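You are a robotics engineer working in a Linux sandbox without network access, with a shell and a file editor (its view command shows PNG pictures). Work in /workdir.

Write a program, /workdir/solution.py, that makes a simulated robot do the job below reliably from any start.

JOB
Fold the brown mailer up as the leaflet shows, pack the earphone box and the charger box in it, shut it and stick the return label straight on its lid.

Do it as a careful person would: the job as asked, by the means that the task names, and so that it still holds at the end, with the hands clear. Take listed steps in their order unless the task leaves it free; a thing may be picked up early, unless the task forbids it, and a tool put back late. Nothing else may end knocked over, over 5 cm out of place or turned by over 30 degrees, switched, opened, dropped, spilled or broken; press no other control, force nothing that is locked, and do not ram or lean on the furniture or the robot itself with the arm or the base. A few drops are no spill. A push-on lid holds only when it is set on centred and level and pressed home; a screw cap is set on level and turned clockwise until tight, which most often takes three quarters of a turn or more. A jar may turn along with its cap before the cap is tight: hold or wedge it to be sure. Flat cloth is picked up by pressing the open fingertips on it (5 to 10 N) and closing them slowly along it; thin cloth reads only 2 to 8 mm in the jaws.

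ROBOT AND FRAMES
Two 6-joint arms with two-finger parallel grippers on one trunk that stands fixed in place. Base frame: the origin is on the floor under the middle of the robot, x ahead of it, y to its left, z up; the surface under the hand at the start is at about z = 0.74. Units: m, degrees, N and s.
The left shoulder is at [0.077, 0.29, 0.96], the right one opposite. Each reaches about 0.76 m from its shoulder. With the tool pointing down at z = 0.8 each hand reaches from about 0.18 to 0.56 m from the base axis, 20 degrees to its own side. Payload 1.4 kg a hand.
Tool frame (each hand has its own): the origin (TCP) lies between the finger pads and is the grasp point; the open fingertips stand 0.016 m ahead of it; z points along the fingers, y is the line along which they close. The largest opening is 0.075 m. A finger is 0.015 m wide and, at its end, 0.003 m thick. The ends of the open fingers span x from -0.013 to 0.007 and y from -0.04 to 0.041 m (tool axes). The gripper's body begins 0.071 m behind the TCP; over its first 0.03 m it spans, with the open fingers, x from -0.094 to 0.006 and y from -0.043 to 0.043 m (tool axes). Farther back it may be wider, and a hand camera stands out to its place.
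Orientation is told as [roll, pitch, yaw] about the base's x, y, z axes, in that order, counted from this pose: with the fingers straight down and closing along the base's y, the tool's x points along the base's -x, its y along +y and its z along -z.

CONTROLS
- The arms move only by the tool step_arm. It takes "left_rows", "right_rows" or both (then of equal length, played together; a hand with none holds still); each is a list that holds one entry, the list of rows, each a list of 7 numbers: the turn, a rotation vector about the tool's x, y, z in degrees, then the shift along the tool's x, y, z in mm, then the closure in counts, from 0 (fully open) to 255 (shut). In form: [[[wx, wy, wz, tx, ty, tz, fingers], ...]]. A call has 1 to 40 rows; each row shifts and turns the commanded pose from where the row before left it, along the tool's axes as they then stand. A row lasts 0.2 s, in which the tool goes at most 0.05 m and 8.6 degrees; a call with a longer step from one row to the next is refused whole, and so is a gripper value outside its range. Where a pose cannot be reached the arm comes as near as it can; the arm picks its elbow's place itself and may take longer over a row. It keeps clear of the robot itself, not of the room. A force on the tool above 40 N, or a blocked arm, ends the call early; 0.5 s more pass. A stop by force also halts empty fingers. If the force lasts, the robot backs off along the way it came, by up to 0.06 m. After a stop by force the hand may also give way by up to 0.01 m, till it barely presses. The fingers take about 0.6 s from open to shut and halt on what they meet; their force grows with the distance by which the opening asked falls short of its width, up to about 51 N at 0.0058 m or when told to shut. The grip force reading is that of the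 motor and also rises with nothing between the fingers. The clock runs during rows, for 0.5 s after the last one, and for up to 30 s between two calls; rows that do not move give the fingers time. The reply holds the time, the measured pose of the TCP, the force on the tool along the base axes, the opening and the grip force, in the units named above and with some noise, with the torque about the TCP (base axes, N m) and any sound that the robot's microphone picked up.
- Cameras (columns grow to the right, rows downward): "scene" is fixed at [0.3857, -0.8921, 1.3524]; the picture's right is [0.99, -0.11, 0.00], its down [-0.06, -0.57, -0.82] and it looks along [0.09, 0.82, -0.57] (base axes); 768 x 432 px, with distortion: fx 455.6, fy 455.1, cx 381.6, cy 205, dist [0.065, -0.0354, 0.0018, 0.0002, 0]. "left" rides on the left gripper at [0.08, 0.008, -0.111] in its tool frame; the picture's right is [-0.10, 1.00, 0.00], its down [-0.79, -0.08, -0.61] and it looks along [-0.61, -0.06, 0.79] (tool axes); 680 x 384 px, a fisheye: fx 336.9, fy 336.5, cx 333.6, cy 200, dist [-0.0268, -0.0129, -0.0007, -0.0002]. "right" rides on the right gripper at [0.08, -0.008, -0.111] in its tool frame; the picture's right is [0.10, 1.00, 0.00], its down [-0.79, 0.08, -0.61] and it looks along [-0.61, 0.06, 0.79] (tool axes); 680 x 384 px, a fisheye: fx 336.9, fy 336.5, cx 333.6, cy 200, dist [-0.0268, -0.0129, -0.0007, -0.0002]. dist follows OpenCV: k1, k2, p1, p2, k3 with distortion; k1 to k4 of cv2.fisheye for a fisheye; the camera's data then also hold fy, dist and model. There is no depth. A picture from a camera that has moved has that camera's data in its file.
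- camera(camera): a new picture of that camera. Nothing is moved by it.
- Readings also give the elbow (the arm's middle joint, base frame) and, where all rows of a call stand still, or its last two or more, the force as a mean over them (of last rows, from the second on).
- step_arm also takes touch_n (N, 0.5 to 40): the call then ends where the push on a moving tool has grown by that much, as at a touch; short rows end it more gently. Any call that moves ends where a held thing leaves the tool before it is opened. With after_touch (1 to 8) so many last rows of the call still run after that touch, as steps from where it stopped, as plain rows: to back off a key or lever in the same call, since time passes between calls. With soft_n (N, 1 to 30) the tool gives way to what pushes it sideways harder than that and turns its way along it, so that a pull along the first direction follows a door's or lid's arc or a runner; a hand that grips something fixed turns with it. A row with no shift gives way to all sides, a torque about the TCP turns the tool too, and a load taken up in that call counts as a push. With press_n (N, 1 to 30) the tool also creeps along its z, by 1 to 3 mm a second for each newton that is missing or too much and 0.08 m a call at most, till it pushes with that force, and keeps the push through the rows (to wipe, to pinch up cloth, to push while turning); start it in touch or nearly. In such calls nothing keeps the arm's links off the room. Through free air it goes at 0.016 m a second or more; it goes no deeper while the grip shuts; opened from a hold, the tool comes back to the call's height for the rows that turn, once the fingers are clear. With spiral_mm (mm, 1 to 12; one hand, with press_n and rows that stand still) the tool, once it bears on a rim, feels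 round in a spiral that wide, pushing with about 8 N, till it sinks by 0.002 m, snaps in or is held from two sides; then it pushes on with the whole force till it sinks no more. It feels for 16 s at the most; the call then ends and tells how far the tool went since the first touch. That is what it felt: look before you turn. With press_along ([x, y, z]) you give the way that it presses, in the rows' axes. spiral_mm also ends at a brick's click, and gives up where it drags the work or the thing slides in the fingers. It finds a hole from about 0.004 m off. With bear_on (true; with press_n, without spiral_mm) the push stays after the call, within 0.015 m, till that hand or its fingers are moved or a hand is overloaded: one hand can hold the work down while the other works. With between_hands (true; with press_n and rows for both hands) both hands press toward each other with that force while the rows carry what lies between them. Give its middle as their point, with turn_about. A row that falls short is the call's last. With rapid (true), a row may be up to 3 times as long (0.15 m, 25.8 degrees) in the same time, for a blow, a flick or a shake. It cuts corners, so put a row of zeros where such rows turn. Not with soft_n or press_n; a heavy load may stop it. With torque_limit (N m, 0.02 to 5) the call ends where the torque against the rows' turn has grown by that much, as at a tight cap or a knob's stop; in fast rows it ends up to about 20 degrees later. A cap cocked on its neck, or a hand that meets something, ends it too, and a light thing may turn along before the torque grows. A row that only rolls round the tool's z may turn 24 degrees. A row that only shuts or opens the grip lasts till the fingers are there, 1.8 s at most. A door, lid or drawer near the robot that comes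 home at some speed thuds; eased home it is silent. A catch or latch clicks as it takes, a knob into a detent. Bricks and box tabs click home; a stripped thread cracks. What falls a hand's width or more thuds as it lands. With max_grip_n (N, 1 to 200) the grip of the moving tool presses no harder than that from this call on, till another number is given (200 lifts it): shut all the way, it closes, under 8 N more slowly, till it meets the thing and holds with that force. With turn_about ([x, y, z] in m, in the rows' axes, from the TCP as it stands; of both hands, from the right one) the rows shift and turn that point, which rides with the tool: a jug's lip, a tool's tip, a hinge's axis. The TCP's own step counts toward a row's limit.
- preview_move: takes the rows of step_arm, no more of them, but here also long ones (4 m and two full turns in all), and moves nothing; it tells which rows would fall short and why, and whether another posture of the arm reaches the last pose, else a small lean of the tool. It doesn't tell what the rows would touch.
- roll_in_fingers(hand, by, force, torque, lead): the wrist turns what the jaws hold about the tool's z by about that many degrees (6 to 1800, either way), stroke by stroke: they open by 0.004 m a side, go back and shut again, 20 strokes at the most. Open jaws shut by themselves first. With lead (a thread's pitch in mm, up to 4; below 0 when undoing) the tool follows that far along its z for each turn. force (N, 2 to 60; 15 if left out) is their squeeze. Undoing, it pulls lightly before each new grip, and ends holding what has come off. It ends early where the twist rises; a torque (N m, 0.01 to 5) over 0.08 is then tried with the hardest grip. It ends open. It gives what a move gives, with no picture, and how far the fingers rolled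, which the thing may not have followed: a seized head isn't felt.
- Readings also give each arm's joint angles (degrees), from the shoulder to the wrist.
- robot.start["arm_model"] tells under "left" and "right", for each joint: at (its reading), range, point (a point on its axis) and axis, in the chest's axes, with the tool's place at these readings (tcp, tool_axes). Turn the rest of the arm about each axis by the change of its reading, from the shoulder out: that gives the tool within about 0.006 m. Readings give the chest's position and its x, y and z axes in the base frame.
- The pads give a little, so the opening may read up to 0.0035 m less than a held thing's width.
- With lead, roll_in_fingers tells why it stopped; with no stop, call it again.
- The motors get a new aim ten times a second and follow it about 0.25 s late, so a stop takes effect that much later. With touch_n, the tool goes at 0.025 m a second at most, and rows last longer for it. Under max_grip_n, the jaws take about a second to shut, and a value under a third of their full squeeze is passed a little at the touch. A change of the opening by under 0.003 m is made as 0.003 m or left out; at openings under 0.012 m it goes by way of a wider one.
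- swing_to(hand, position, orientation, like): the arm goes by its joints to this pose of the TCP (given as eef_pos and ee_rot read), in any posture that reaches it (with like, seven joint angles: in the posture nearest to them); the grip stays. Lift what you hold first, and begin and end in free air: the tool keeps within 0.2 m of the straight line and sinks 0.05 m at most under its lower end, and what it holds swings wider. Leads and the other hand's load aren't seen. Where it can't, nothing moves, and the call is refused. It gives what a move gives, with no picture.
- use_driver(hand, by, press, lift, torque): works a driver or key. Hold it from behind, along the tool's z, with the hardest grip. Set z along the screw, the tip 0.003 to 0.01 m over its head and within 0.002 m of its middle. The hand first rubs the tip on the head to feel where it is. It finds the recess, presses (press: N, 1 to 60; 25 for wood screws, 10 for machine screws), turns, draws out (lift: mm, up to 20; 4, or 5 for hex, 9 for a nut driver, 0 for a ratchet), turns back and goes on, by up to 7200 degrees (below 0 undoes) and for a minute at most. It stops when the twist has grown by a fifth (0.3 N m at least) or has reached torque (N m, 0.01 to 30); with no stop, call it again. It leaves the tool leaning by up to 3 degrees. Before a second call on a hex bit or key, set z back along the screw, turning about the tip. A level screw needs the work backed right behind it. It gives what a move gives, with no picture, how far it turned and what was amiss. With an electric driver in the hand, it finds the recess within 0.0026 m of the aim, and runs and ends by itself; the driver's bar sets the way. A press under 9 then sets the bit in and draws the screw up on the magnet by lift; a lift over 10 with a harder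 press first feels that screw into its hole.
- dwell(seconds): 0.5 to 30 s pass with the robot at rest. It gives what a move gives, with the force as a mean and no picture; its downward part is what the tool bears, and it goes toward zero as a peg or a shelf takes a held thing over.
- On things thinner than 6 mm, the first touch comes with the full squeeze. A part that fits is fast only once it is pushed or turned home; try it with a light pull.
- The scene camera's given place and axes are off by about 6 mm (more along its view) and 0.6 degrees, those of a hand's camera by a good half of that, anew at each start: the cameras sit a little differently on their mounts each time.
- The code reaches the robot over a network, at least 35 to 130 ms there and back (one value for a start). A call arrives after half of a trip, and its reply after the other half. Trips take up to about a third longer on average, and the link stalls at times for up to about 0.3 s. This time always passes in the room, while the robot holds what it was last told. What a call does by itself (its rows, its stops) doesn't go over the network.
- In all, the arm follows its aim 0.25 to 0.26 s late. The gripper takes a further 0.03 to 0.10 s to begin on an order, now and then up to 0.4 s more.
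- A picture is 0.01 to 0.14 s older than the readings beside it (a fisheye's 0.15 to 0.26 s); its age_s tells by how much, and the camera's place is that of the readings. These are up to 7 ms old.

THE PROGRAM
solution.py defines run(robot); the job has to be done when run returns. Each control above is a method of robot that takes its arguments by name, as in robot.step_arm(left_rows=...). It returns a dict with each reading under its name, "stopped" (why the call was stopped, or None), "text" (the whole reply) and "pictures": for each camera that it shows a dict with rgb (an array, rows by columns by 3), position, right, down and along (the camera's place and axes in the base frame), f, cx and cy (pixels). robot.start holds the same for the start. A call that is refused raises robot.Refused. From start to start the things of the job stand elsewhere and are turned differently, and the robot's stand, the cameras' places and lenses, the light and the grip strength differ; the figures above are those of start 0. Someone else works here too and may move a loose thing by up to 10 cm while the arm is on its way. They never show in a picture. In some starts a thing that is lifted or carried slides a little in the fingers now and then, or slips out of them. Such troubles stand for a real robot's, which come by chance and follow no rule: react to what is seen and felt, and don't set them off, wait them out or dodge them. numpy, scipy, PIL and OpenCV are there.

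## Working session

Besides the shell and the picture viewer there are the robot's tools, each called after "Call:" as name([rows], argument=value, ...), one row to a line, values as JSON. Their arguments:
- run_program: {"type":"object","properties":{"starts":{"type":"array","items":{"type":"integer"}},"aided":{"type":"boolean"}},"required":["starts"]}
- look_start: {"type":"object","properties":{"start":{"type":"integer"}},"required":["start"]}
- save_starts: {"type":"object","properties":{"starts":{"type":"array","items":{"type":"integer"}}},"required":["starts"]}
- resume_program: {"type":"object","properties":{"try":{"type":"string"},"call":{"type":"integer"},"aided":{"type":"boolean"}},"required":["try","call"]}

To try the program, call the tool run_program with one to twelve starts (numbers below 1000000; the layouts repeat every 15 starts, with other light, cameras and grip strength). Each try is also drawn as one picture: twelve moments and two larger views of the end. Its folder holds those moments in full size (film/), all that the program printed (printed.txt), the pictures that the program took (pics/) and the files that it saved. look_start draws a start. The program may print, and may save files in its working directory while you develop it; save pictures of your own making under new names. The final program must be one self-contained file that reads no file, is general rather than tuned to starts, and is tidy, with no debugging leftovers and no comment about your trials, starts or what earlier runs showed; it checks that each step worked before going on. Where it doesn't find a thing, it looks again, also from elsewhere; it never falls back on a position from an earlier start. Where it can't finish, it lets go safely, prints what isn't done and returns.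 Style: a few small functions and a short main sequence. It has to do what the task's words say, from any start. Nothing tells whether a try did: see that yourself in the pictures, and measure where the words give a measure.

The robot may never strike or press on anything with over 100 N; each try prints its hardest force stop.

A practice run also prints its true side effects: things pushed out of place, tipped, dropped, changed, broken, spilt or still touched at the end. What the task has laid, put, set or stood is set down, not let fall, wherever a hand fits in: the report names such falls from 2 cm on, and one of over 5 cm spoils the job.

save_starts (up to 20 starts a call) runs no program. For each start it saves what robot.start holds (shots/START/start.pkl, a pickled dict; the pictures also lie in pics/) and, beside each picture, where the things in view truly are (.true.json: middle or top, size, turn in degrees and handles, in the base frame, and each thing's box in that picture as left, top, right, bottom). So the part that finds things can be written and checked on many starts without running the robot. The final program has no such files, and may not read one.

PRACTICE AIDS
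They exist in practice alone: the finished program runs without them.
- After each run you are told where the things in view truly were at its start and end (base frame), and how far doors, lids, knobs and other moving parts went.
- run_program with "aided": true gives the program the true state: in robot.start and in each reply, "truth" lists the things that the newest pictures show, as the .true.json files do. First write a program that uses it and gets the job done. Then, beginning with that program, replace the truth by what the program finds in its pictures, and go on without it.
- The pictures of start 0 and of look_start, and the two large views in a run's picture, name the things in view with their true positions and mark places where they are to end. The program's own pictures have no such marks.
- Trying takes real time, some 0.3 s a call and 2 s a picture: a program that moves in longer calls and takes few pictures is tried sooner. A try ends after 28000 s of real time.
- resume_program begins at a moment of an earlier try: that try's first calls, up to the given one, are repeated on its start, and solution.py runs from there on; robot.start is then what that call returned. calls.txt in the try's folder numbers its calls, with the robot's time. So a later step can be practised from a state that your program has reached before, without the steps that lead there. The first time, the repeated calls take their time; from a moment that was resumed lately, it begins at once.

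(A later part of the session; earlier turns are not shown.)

```bash
cd /workdir; ls; cat core.py
```

```text
__pycache__
clear.py
core.py
dev.py
ikt.py
job.py
model.py
mont.py
old
ops.py
p.sh
pics
runs
shots
solution.py
start0
state
t1.py
top.py
tt.py
import cv2
import numpy as np
from scipy.optimize import least_squares
from scipy.spatial.transform import Rotation

TABLE = 0.74
CARD = 0.003
MM = 0.001
DOWN = np.diag([-1.0, 1.0, -1.0])
FRICTION = np.radians([.25, .68, .55, .35, .42, .36])
STIFFNESS = np.array([80, 80, 80, 10, 10, 10.])
SAG = np.radians([0, .05, .22, .45, .1, .1])


class Failed(Exception):
    pass


# ---------------------------------------------------------------- geometry

def turn(vector):
    return cv2.Rodrigues(np.asarray(vector, float))[0]


def turn_of(R):
    return Rotation.from_matrix(R[:3, :3]).as_rotvec()


def rx(deg):
    return turn([np.radians(deg), 0, 0])


def ry(deg):
    return turn([0, np.radians(deg), 0])


def rz(deg):
    return turn([0, 0, np.radians(deg)])


def pose(R=np.eye(3), p=(0, 0, 0)):
    M = np.eye(4)
    M[:3, :3], M[:3, 3] = R, p
    return M


def inv(M):
    return pose(M[:3, :3].T, -M[:3, :3].T @ M[:3, 3])


def apply(M, points):
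    return np.asarray(points, float) @ M[:3, :3].T + M[:3, 3]


def nudge(M, six):
    return M @ pose(turn(six[3:]), six[:3])


def blend(A, B, t):
    return pose(turn(turn_of(B @ inv(A)) * t) @ A[:3, :3], A[:3, 3] + (B[:3, 3] - A[:3, 3]) * t)


def unit(v):
    v = np.asarray(v, float)
    return v / np.linalg.norm(v, axis=-1, keepdims=True)


def frame(columns):
    U, _, V = np.linalg.svd(np.array(columns, float).T)
    return U @ V


def heading(M):
    return np.degrees(np.arctan2(M[1, 0], M[0, 0]))


def wrap(deg, period=360):
    return (deg + period / 2) % period - period / 2


# ---------------------------------------------------------------- arms

class Arm:
    """Kinematics of one arm, with the calibration from read to true joint angles."""

    def __init__(self, start, side):
        model, real = start['arm_model'][side], [0, 1, 3, 4, 5, 6]
        chest = np.array(start['chest position'])
        self.side = side
        self.sign = 1 if side == 'left' else -1
        self.q0 = np.radians(model['at'])[real]
        self.range = np.radians(model['range'])[real]
        self.points = np.array(model['point'])[real] + chest
        self.axes = unit(np.array(model['axis'])[real])
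        self.tool = pose(frame(model['tool_axes']), model['tcp'] + chest)
        self.offset = np.zeros(6)
        self.grip = 0
        self.q = self.q0
        self.read(start)
        self.mount = self.given_mount = inv(self.reading) @ camera_pose(start['pictures'][side])
        self.take_up()

    def chain(self, q):
        M, axes, points = np.eye(4), [], []
        for axis, point, angle in zip(self.axes, self.points, q - self.q0):
            axes.append(M[:3, :3] @ axis)
            points.append(apply(M, point))
            R = turn(axis * angle)
            M = M @ pose(R, point - R @ point)
        return M @ self.tool, np.array(axes), np.array(points)

    def fk(self, q):
        return self.chain(q)[0]

    def ik(self, M, q, bias=0.0, margin=.025):
        """Joint angles near q for the tool pose M, and the error that is left (m); the place counts before the turn."""
        weight = np.array([1, 1, 1, .05, .05, .05])
        low, high = self.range[:, 0] + bias + margin, self.range[:, 1] + bias - margin
        q = np.clip(q, low, high)
        for _ in range(40):
            F, axes, points = self.chain(q)
            error = np.r_[M[:3, 3] - F[:3, 3], turn_of(M @ inv(F))] * weight
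            J = np.vstack([np.cross(axes, F[:3, 3] - points).T, axes.T]) * weight[:, None]
            for _ in range(2):
                step = np.linalg.solve(J.T @ J + (1e-6 + error @ error) * np.eye(6), J.T @ error)
                J[:, (q <= low) & (step < 0) | (q >= high) & (step > 0)] = 0
            if np.abs(step).max() < 5e-5:
                break
            q = np.clip(q + step * min(1, .5 / np.abs(step).max()), low, high)
        return q, np.linalg.norm(error)

    def bias(self, q):
        """True less read joint angles: the offsets, and the sag under the arm's own weight."""
        F, axes, p = self.chain(q)
        loads = [((p[1] + p[2]) / 2, 14, 2), ((p[2] + p[3]) / 2, 10, 3), (p[4], 4.5, 4), ((2 * p[5] + F[:3, 3]) / 3, 9, 6)]
        torque = sum((np.cross(at - p, [0, 0, -weight]) * axes).sum(1) * (np.arange(6) < n) for at, weight, n in loads)
        return self.offset + SAG * torque

    def read(self, reply):
        R = Rotation.from_euler('xyz', reply[self.side + '_ee_rot'], degrees=True).as_matrix() @ DOWN
        self.reading = pose(R, reply[self.side + '_eef_pos'])
        self.q = self.ik(self.reading, np.radians(reply[self.side + '_joint angles'])[[0, 1, 3, 4, 5, 6]], margin=-.1)[0]
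        self.opening = reply[self.side + '_opening']
        self.force = np.array(reply[self.side + '_contact_force'])

    def take_up(self):
        """Goes on from where the arm stands, when its commanded pose is not known."""
        self.aim, self.wanted, self.lead, self.push = self.reading, self.q, np.zeros(6), np.zeros(6)

    @property
    def now(self):
        return self.fk(self.q + self.bias(self.q))

    @property
    def goal(self):
        return self.fk(self.wanted + self.bias(self.wanted))

    def reaches(self, M, margin=.06):
        return self.ik(M, self.wanted, self.offset, margin)[1] < 2e-4

    def advance(self, M, push):
        """The step of the command that takes the tool to the true pose M, pushing with that force.

        Each joint is led by its friction."""
        bias = self.bias(self.wanted)
        q, self.shortfall = self.ik(M, self.wanted + bias, bias)
        q = q - bias
        self.lead = np.clip(self.lead + 4 * (q - self.wanted), -FRICTION, FRICTION)
        F, axes, points = self.chain(q)
        load = (np.cross(axes, apply(F, (0, 0, .016)) - points) @ push[:3] + axes @ push[3:]) / STIFFNESS
        aim = self.fk(np.clip(q + self.lead + load, self.range[:, 0] + .01, self.range[:, 1] - .01))
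        step = inv(self.aim) @ aim
        self.aim, self.wanted, self.push = aim, q, push
        return step

    def rows(self, step, parts):
        poses = [blend(np.eye(4), step, i / parts) for i in range(parts + 1)]
        steps = [inv(A) @ B for A, B in zip(poses, poses[1:])]
        return [[*np.degrees(turn_of(S)).tolist(), *(S[:3, 3] / MM).tolist(), self.grip] for S in steps]


# ---------------------------------------------------------------- cameras

def camera_pose(picture):
    return pose(frame([picture['right'], picture['down'], picture['along']]), picture['position'])


def project(picture, camera, points):
    x, y, z = apply(inv(camera), np.atleast_2d(points)).T
    k = picture['dist']
    if picture['model'] == 'fisheye':
        r = np.hypot(x, y) + 1e-12
        angle = np.arctan2(r, z)
        a2 = np.minimum(angle, 1.4) ** 2
        scale = angle * (1 + a2 * (k[0] + a2 * (k[1] + a2 * (k[2] + a2 * k[3])))) / r
        x, y = x * scale, y * scale
    else:
        x, y = x / np.maximum(z, 1e-3), y / np.maximum(z, 1e-3)
        r2 = np.minimum(x * x + y * y, 1.5)
        scale = 1 + r2 * (k[0] + r2 * (k[1] + r2 * k[4]))
        x, y = (x * scale + 2 * k[2] * x * y + k[3] * (r2 + 2 * x * x),
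                y * scale + 2 * k[3] * x * y + k[2] * (r2 + 2 * y * y))
    return np.c_[picture['f'] * x + picture['cx'], picture['fy'] * y + picture['cy']]


def rays(picture, camera, pixels):
    K = np.array([[picture['f'], 0, picture['cx']], [0, picture['fy'], picture['cy']], [0, 0, 1]])
    undo = cv2.fisheye.undistortPoints if picture['model'] == 'fisheye' else cv2.undistortPoints
    xy = undo(np.asarray(pixels, float).reshape(-1, 1, 2), K, np.array(picture['dist'], float)).reshape(-1, 2)
    return unit(np.c_[xy, np.ones(len(xy))] @ camera[:3, :3].T)


def on_level(picture, camera, pixels, z):
    v = rays(picture, camera, pixels)
    return camera[:3, 3] + v * ((z - camera[2, 3]) / v[:, 2:])


def sample(image, pixels):
    pixels = pixels.astype(np.float32)
    return cv2.remap(image, pixels[..., 0], pixels[..., 1], cv2.INTER_LINEAR, borderValue=(np.nan,) * 3)


def mount_shift(picture, arm):
    """How far the hand camera sits from its given place, from where the two fingertips show."""
    grey, zoom, tips = cv2.GaussianBlur(picture['rgb'].astype(np.float32).mean(2), (0, 0), .5), 6, []
    for side in (-1, 1):
        u, v = project(picture, arm.given_mount, [.0065, side * (arm.opening / 2 + MM), .015])[0].astype(int) - (35, 30)
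        patch = cv2.resize(grey[v:v + 70, u:u + 70], None, fx=zoom, fy=zoom, interpolation=cv2.INTER_CUBIC)
        dark = patch < (np.percentile(patch, 3) + np.median(patch)) / 2
        _, labels, stats, _ = cv2.connectedComponentsWithStats(dark.astype(np.uint8))
        rows, columns = np.nonzero(labels == 1 + stats[1:, 4].argmax())
        top = np.array([columns[rows < rows.min() + 3 * zoom].mean(), rows.min()])
        tips.append((top + .5) / zoom - .5 + (u, v))
    a, b = rays(picture, arm.given_mount, tips)
    depth = np.linalg.lstsq(np.c_[-a, b], [0, arm.opening + 3.2 * MM, 0], rcond=None)[0]
    return (.0065, 0, .015) - arm.given_mount[:3, 3] - (a * depth[0] + b * depth[1]) / 2
```

```bash
cd /workdir; cat model.py job.py
```

```text
from core import *

# ---------------------------------------------------------------- the mailer
# Its frame: X to the right, Y from the front wall to the lid, Z up from the table; lengths in mm.


def both_halves(half):
    return half + [(-x, y) for x, y in half[::-1] if x]


def make_panels():
    """Each panel of the flat blank: its parent, the way it extends, its crease's place, its outline."""
    panels = {
        'base': (None, (0, 0), 0, both_halves([(93.3, -56.5), (93.3, 56.5)])),
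        'front': ('base', (0, -1), 56.5, both_halves([(0, -112.5), (7, -115.5), (10, -123), (90, -123), (90, -56.5)])),
        'back': ('base', (0, 1), 56.5, both_halves([(90, 56.5), (90, 123.5)])),
        'lid': ('back', (0, 1), 123.5, both_halves([(82.5, 123.5), (82.5, 233.5)])),
        'flap': ('lid', (0, 1), 233.5, both_halves([(77, 233.5), (77, 275), (74, 285), (67, 292), (57, 294.5)]))}
    ear = [(90, 59.5), (138, 59.5), (141, 62.5), (141, 105.5), (116, 120), (90, 120.5)]
    inner = [(167.1, 53.5), (230.5, 50.7), (230.5, 40), (233.5, 39), (233.5, 21), (230.5, 20)]
    for side, sign in (('right', 1), ('left', -1)):
        for name, parent, crease, outline in (
                ('front ear', 'front', 90, [(x, -y) for x, y in ear]),
                ('back ear', 'back', 90, ear),
                ('outer', 'base', 93.3, [(93.3, -58), (160.3, -57.7), (160.3, 57.7), (93.3, 58)]),
                ('top', side + ' outer', 160.3, [(160.3, -53.5), (167.1, -53.5), (167.1, 53.5), (160.3, 53.5)]),
                ('inner', side + ' top', 167.1, inner + [(x, -y) for x, y in inner[::-1]]),
                ('wing', 'lid', 82.3, [(82.3, 127), (102, 133.3), (122, 150), (139, 173), (139, 206), (82.3, 226)])):
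            panels[side + ' ' + name] = (parent, (sign, 0), crease, [(sign * x, y) for x, y in outline])
    return panels


def make_rim():
    """Points along all outlines: the panel's number, the point, and the outline's direction there."""
    owner, points, along = [], [], []
    for number, (*_, outline) in enumerate(PANELS.values()):
        for a, b in zip(np.array(outline), np.roll(outline, -1, 0)):
            count = int(np.ceil(np.linalg.norm(b - a) / 5))
            for t in (np.arange(count) + .5) / count:
                owner.append(number)
                points.append([*(a + (b - a) * t) * MM, 0])
                along.append([*unit(b - a), 0])
    return np.array(owner), np.array(points), np.array(along)


PANELS = make_panels()
OWNER, RIM, ALONG = make_rim()


def fold(angles):
    """Where each panel goes when the creases stand at these angles."""
    places = {}
    for name, (parent, way, crease, _) in PANELS.items():
        R = turn(np.radians(angles.get(name, 0)) * np.array([way[1], -way[0], 0]))
        point = np.array([way[0] * crease * MM, way[1] * crease * MM, CARD / 2])
        places[name] = places.get(parent, np.eye(4)) @ pose(R, point - R @ point)
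    return places


def carry(angles, owner, points):
    M = np.array(list(fold(angles).values()))[owner]
    return np.einsum('nij,nj->ni', M[:, :3, :3], points) + M[:, :3, 3]


def silhouette(picture, camera, angles):
    """The rim points that bound the mailer in the picture: owners, flat points, pixels and outward normals."""
    owner, points = np.r_[OWNER, OWNER], np.r_[RIM, RIM + (0, 0, CARD)]
    pixels = project(picture, camera, carry(angles, owner, points))
    ahead = project(picture, camera, carry(angles, owner, points + np.r_[ALONG, ALONG] * MM))
    normals = unit(ahead - pixels + 1e-9)[:, ::-1] * (1, -1)
    zoom = 2
    mask = np.zeros(np.array(picture['rgb'].shape[:2]) * zoom, np.uint8)
    for number in range(len(PANELS)):
        low, high = np.rint(pixels[owner == number] * zoom * 8).clip(-1e5, 1e5).astype(np.int32).reshape(2, -1, 2)
        for polygon in (low, high, (low + high) // 2):
            cv2.fillPoly(mask, [polygon], 1, shift=3)
        for a, b in zip(low, high):
            cv2.line(mask, a, b, 1, 1, shift=3)
    mask = cv2.morphologyEx(mask, cv2.MORPH_CLOSE, np.ones((9, 9))).astype(np.float32)
    across = sample(mask, (pixels[:, None] + normals[:, None] * np.array([-4, -1.2, 1.2, 4])[:, None]) * zoom)
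    normals *= np.where(across[:, :1] > across[:, 3:], 1, -1)
    keep = (np.minimum(across[:, :2].sum(1), across[:, 2:].sum(1)) < .3) & (np.abs(across[:, 0] - across[:, 3]) > .9)
    keep &= ((pixels - np.roll(pixels, len(RIM), 0)) * normals).sum(1) >= 0
    return owner[keep], points[keep], pixels[keep], normals[keep]


def colours(picture):
    """How brown each pixel is, and how bright."""
    rgb = cv2.GaussianBlur(picture['rgb'].astype(np.float32), (0, 0), .7)
    return (rgb[..., 0] - rgb[..., 2]) / (rgb.sum(2) + 15), rgb.mean(2)


def card_edges(brown, bright, pixels, normals, reach):
    """How far along each normal the card ends, and whether such an end was found."""
    steps = np.arange(-reach - 3, reach + 3.01, .5)
    line = pixels[:, None] + normals[:, None] * steps[:, None]
    w, v = sample(brown, line), sample(bright, line)
    drop = np.nan_to_num(w[:, 4:-8] - w[:, 8:-4]) * (v[:, 12:] > .5 * v[:, :-12]) * (w[:, :-12] > .04) * (w[:, 12:] < .03)
    i, k = np.arange(len(pixels)), drop.argmax(1).clip(1, drop.shape[1] - 2)
    a, b, c = drop[i, k - 1], drop[i, k], drop[i, k + 1]
    return steps[6:-6][k] + .25 * (a - c) / np.minimum(a - 2 * b + c, -1e-6), (b > .04) & (b >= np.maximum(a, c))


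def track(picture, camera, angles, loose, sway, slide, reaches):
    """Fits the card's edges in the picture, given the camera's pose in the mailer's frame.

    The camera may be off by sway (mm, degrees), the mailer may have slid on the table by slide (mm, degrees)
    and the loose creases may be off by so many degrees. Gives the camera's pose, the mailer's slide,
    the creases' angles, and the number of edge points that fit."""
    brown, bright = colours(picture)
    spread = np.r_[[sway[0] * MM] * 3, [np.radians(sway[1])] * 3, [slide[0] * MM] * 2, np.radians([slide[1], *loose.values()])]
    x, count = np.zeros(len(spread)), 0

    def state(x):
        slid = pose(turn((0, 0, x[8])), (x[6], x[7], 0))
        turned = {name: angles.get(name, 0) + np.degrees(a) for name, a in zip(loose, x[9:])}
        return inv(slid) @ nudge(camera, x[:6]), slid, {**angles, **turned}

    for reach in reaches:
        owner, points, pixels, normals = silhouette(picture, *state(x)[::2])
        if len(owner) < 20:
            break
        shift, found = card_edges(brown, bright, pixels, normals, reach)
        target = pixels + normals * shift[:, None]

        def miss(x):
            C, _, A = state(x)
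            return ((project(picture, C, carry(A, owner, points)) - target) * normals).sum(1)

        J = (np.array([miss(x + 1e-5 * e) for e in np.eye(len(x))]) - miss(x)).T / 1e-5
        prior = np.diag((max(1.5, reach / 2) / spread) ** 2)
        for _ in range(4):
            r = miss(x)
            weight = found / (1 + (r / max(.7, reach / 5)) ** 2)
            x = x - np.linalg.solve(J.T @ (J * weight[:, None]) + prior, J.T @ (weight * r) + prior @ x)
        count = int((found & (np.abs(miss(x)) < 1)).sum())
        track.info = owner, pixels, normals, found, miss(x)
    return (*state(x), count)
from model import *

NATURAL = rz(90) @ DOWN
OPEN, SHUT = 0, 255


class Hand(Arm):
    """An arm that works at the mailer. In the places given to it, +X is the mailer's side that is its own."""

    def __init__(self, start, side):
        super().__init__(start, side)
        self.flip = np.diag([-self.sign, 1, 1.])
        self.box, self.shifts = np.eye(4), []

    def at(self, x, y, z, yaw=0, pitch=0, lean=0, finger=0, push=(0, 0, 0), twist=(0, 0, 0), roll=0, spin=0):
        """A waypoint: a fingertip at (x, y, z) mm, the wrist pitched toward the camera and leaning outward."""
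        R = rx(roll) @ rz(yaw) @ ry(lean) @ rx(pitch) @ rz(spin) @ NATURAL
        p = (np.array([x, y, z]) - R @ (6.5, -finger, 16)) * MM
        torque = np.cross(R @ (6.5, -finger, 0) * MM, push) + twist
        M, B = pose(self.flip @ R @ np.diag([1, -self.sign, 1]), self.flip @ p), self.box[:3, :3] @ self.flip
        return self.box @ M, np.r_[B @ push, -self.sign * B @ torque]

    def tip(self, finger=0, M=None):
        M = self.now if M is None else M
        return self.flip @ apply(inv(self.box) @ M, (.0065, self.sign * finger * MM, .016)) / MM

    def route(self, waypoints, speed, spin):
        steps, (A, a) = [], (self.goal, self.push)
        for B, b in waypoints:
            count = int(np.ceil(max(np.linalg.norm(B[:3, 3] - A[:3, 3]) / MM / speed, np.linalg.norm(b - a) / 4,
                                    np.degrees(np.linalg.norm(turn_of(B @ inv(A)))) / spin, 1)))
            steps += [(blend(A, B, t), a + (b - a) * t) for t in np.arange(1, count + 1) / count]
            A, a = B, b
        return steps

    def home(self):
        return pose(ry(-10) @ DOWN, (.31, .33 * self.sign, .97)), np.zeros(6)

    def stay(self):
        return self.goal, self.push

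    def raised(self, waypoint, by):
        return pose(p=(0, 0, by * MM)) @ waypoint[0], np.zeros(6)

    def shifted(self, x, y, z):
        return pose(p=self.box[:3, :3] @ self.flip @ (x, y, z) * MM) @ self.goal, np.zeros(6)


def counts(opening):
    return int(round(SHUT * (1 - min(opening, 75) / 75)))


def arc(angle):
    """The unit vectors along and across a panel that is folded by this angle: (outward, up) each."""
    c, s = np.cos(np.radians(angle)), np.sin(np.radians(angle))
    return np.array([c, s]), np.array([-s, c])


class Job:
    def __init__(self, robot):
        self.robot = robot
        self.left, self.right = Hand(robot.start, 'left'), Hand(robot.start, 'right')
        self.angles, self.sightings, self.box = {}, [], np.eye(4)

    def call(self, name, **arguments):
        reply = getattr(self.robot, name)(**arguments)
        if 't' in reply:
            self.reply = reply
            self.left.read(reply)
            self.right.read(reply)
        return reply

    def move(self, paths, speed=30, spin=5., **options):
        """Takes each hand along its waypoints, together; tells whether they got through."""
        steps = {hand: hand.route(waypoints, speed, spin) for hand, waypoints in paths.items()}
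        rows, self.worst = {hand: [] for hand in paths}, 0
        for i in range(max(map(len, steps.values()))):
            moves = {hand: hand.advance(*path[min(i, len(path) - 1)]) for hand, path in steps.items()}
            parts = 1 + int(max(max(np.linalg.norm(S[:3, 3]) / .048, np.linalg.norm(turn_of(S)) / .145) for S in moves.values()))
            for hand, S in moves.items():
                rows[hand] += hand.rows(S, parts)
                self.worst = max(self.worst, hand.shortfall)
        if self.worst > .03:
            raise Failed('a place is out of reach')
        for first in range(0, max(map(len, rows.values())), 40):
            reply = self.call('step_arm', **{hand.side + '_rows': [r[first:first + 40]] for hand, r in rows.items()}, **options)
            if reply['stopped'] or 'out of reach' in reply['text']:
                for hand in (self.left, self.right) if reply['stopped'] else paths:
                    hand.take_up()
                return False
        return True

    def go(self, hand, *waypoints, grip=None, **options):
        if grip is not None:
            hand.grip = grip
        return self.move({hand: waypoints}, **options)

    def picture(self, name):
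        return self.call('camera', camera=name)['pictures'][name]

    def view(self, hand):
        self.go(hand, hand.stay())
        return self.picture(hand.side), hand.now @ hand.mount

    def place(self, box):
        """Takes the mailer to lie there, and carries over what each hand had found of its own error."""
        for hand in (self.left, self.right):
            hand.box = box @ inv(self.box) @ hand.box
        self.box = box

    def look(self, hand, loose=None, slide=(2, 1), reaches=(16, 10, 6, 4, 4)):
        """Finds the mailer anew, as this hand has to reach for it, and measures the loose creases."""
        picture, camera = self.view(hand)
        seen, slid, angles, count = track(picture, inv(self.box) @ camera, self.angles, loose or {}, (3, .8), slide, reaches)
        if count < 40:
            return False
        self.place(self.box @ slid)
        R, tip = self.box[:3, :3], apply(hand.now, (0, 0, .016))
        hand.box = pose(R, tip - R @ apply(seen @ inv(camera), tip))
        self.angles = angles
        return True

    def sight(self, hand):
        """Notes where the hand's camera is over the flat blank, for the calibration."""
        picture, camera = self.view(hand)
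        seen, _, _, count = track(picture, inv(self.box) @ camera, {}, {}, (20, 4), (1, 1), (40, 30, 30, 20, 12, 8, 5, 4, 4))
        hand.shifts.append(mount_shift(picture, hand))
        if count > 80:
            self.sightings.append((hand, hand.q + hand.bias(hand.q) - hand.offset, seen))
        return count

    def calibrate(self):
        """Fits both arms' joint offsets, their cameras' mounts and the blank's place to the sightings."""
        hands = (self.left, self.right)
        mounts = [pose(p=np.median(hand.shifts or [(0, 0, 0)], 0)) @ hand.given_mount for hand in hands]

        def miss(x):
            box, out = nudge(self.box, (x[24], x[25], 0, 0, 0, x[26])), []
            for hand, q, seen in self.sightings:
                i = hands.index(hand)
                E = inv(box @ seen) @ hand.fk(q + x[12 * i:12 * i + 6]) @ nudge(mounts[i], x[12 * i + 6:12 * i + 12])
                out += [*(apply(E, (0, 0, .15)) - (0, 0, .15)) / MM, *np.degrees(turn_of(E)) * 3]
            return np.r_[out, x / np.r_[([.04] * 6 + [.0005] * 3 + [.005] * 3) * 2, .01, .01, .02]]

        fit = least_squares(miss, np.r_[self.left.offset, np.zeros(6), self.right.offset, np.zeros(9)], loss='soft_l1', f_scale=2, x_scale=.01, ftol=1e-3)
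        for i, hand in enumerate(hands):
            hand.offset, hand.mount = fit.x[12 * i:12 * i + 6], nudge(mounts[i], fit.x[12 * i + 6:12 * i + 12])
        self.box = self.left.box = self.right.box = nudge(self.box, (fit.x[24], fit.x[25], 0, 0, 0, fit.x[26]))
        return fit.fun[:-27].reshape(-1, 6)
```

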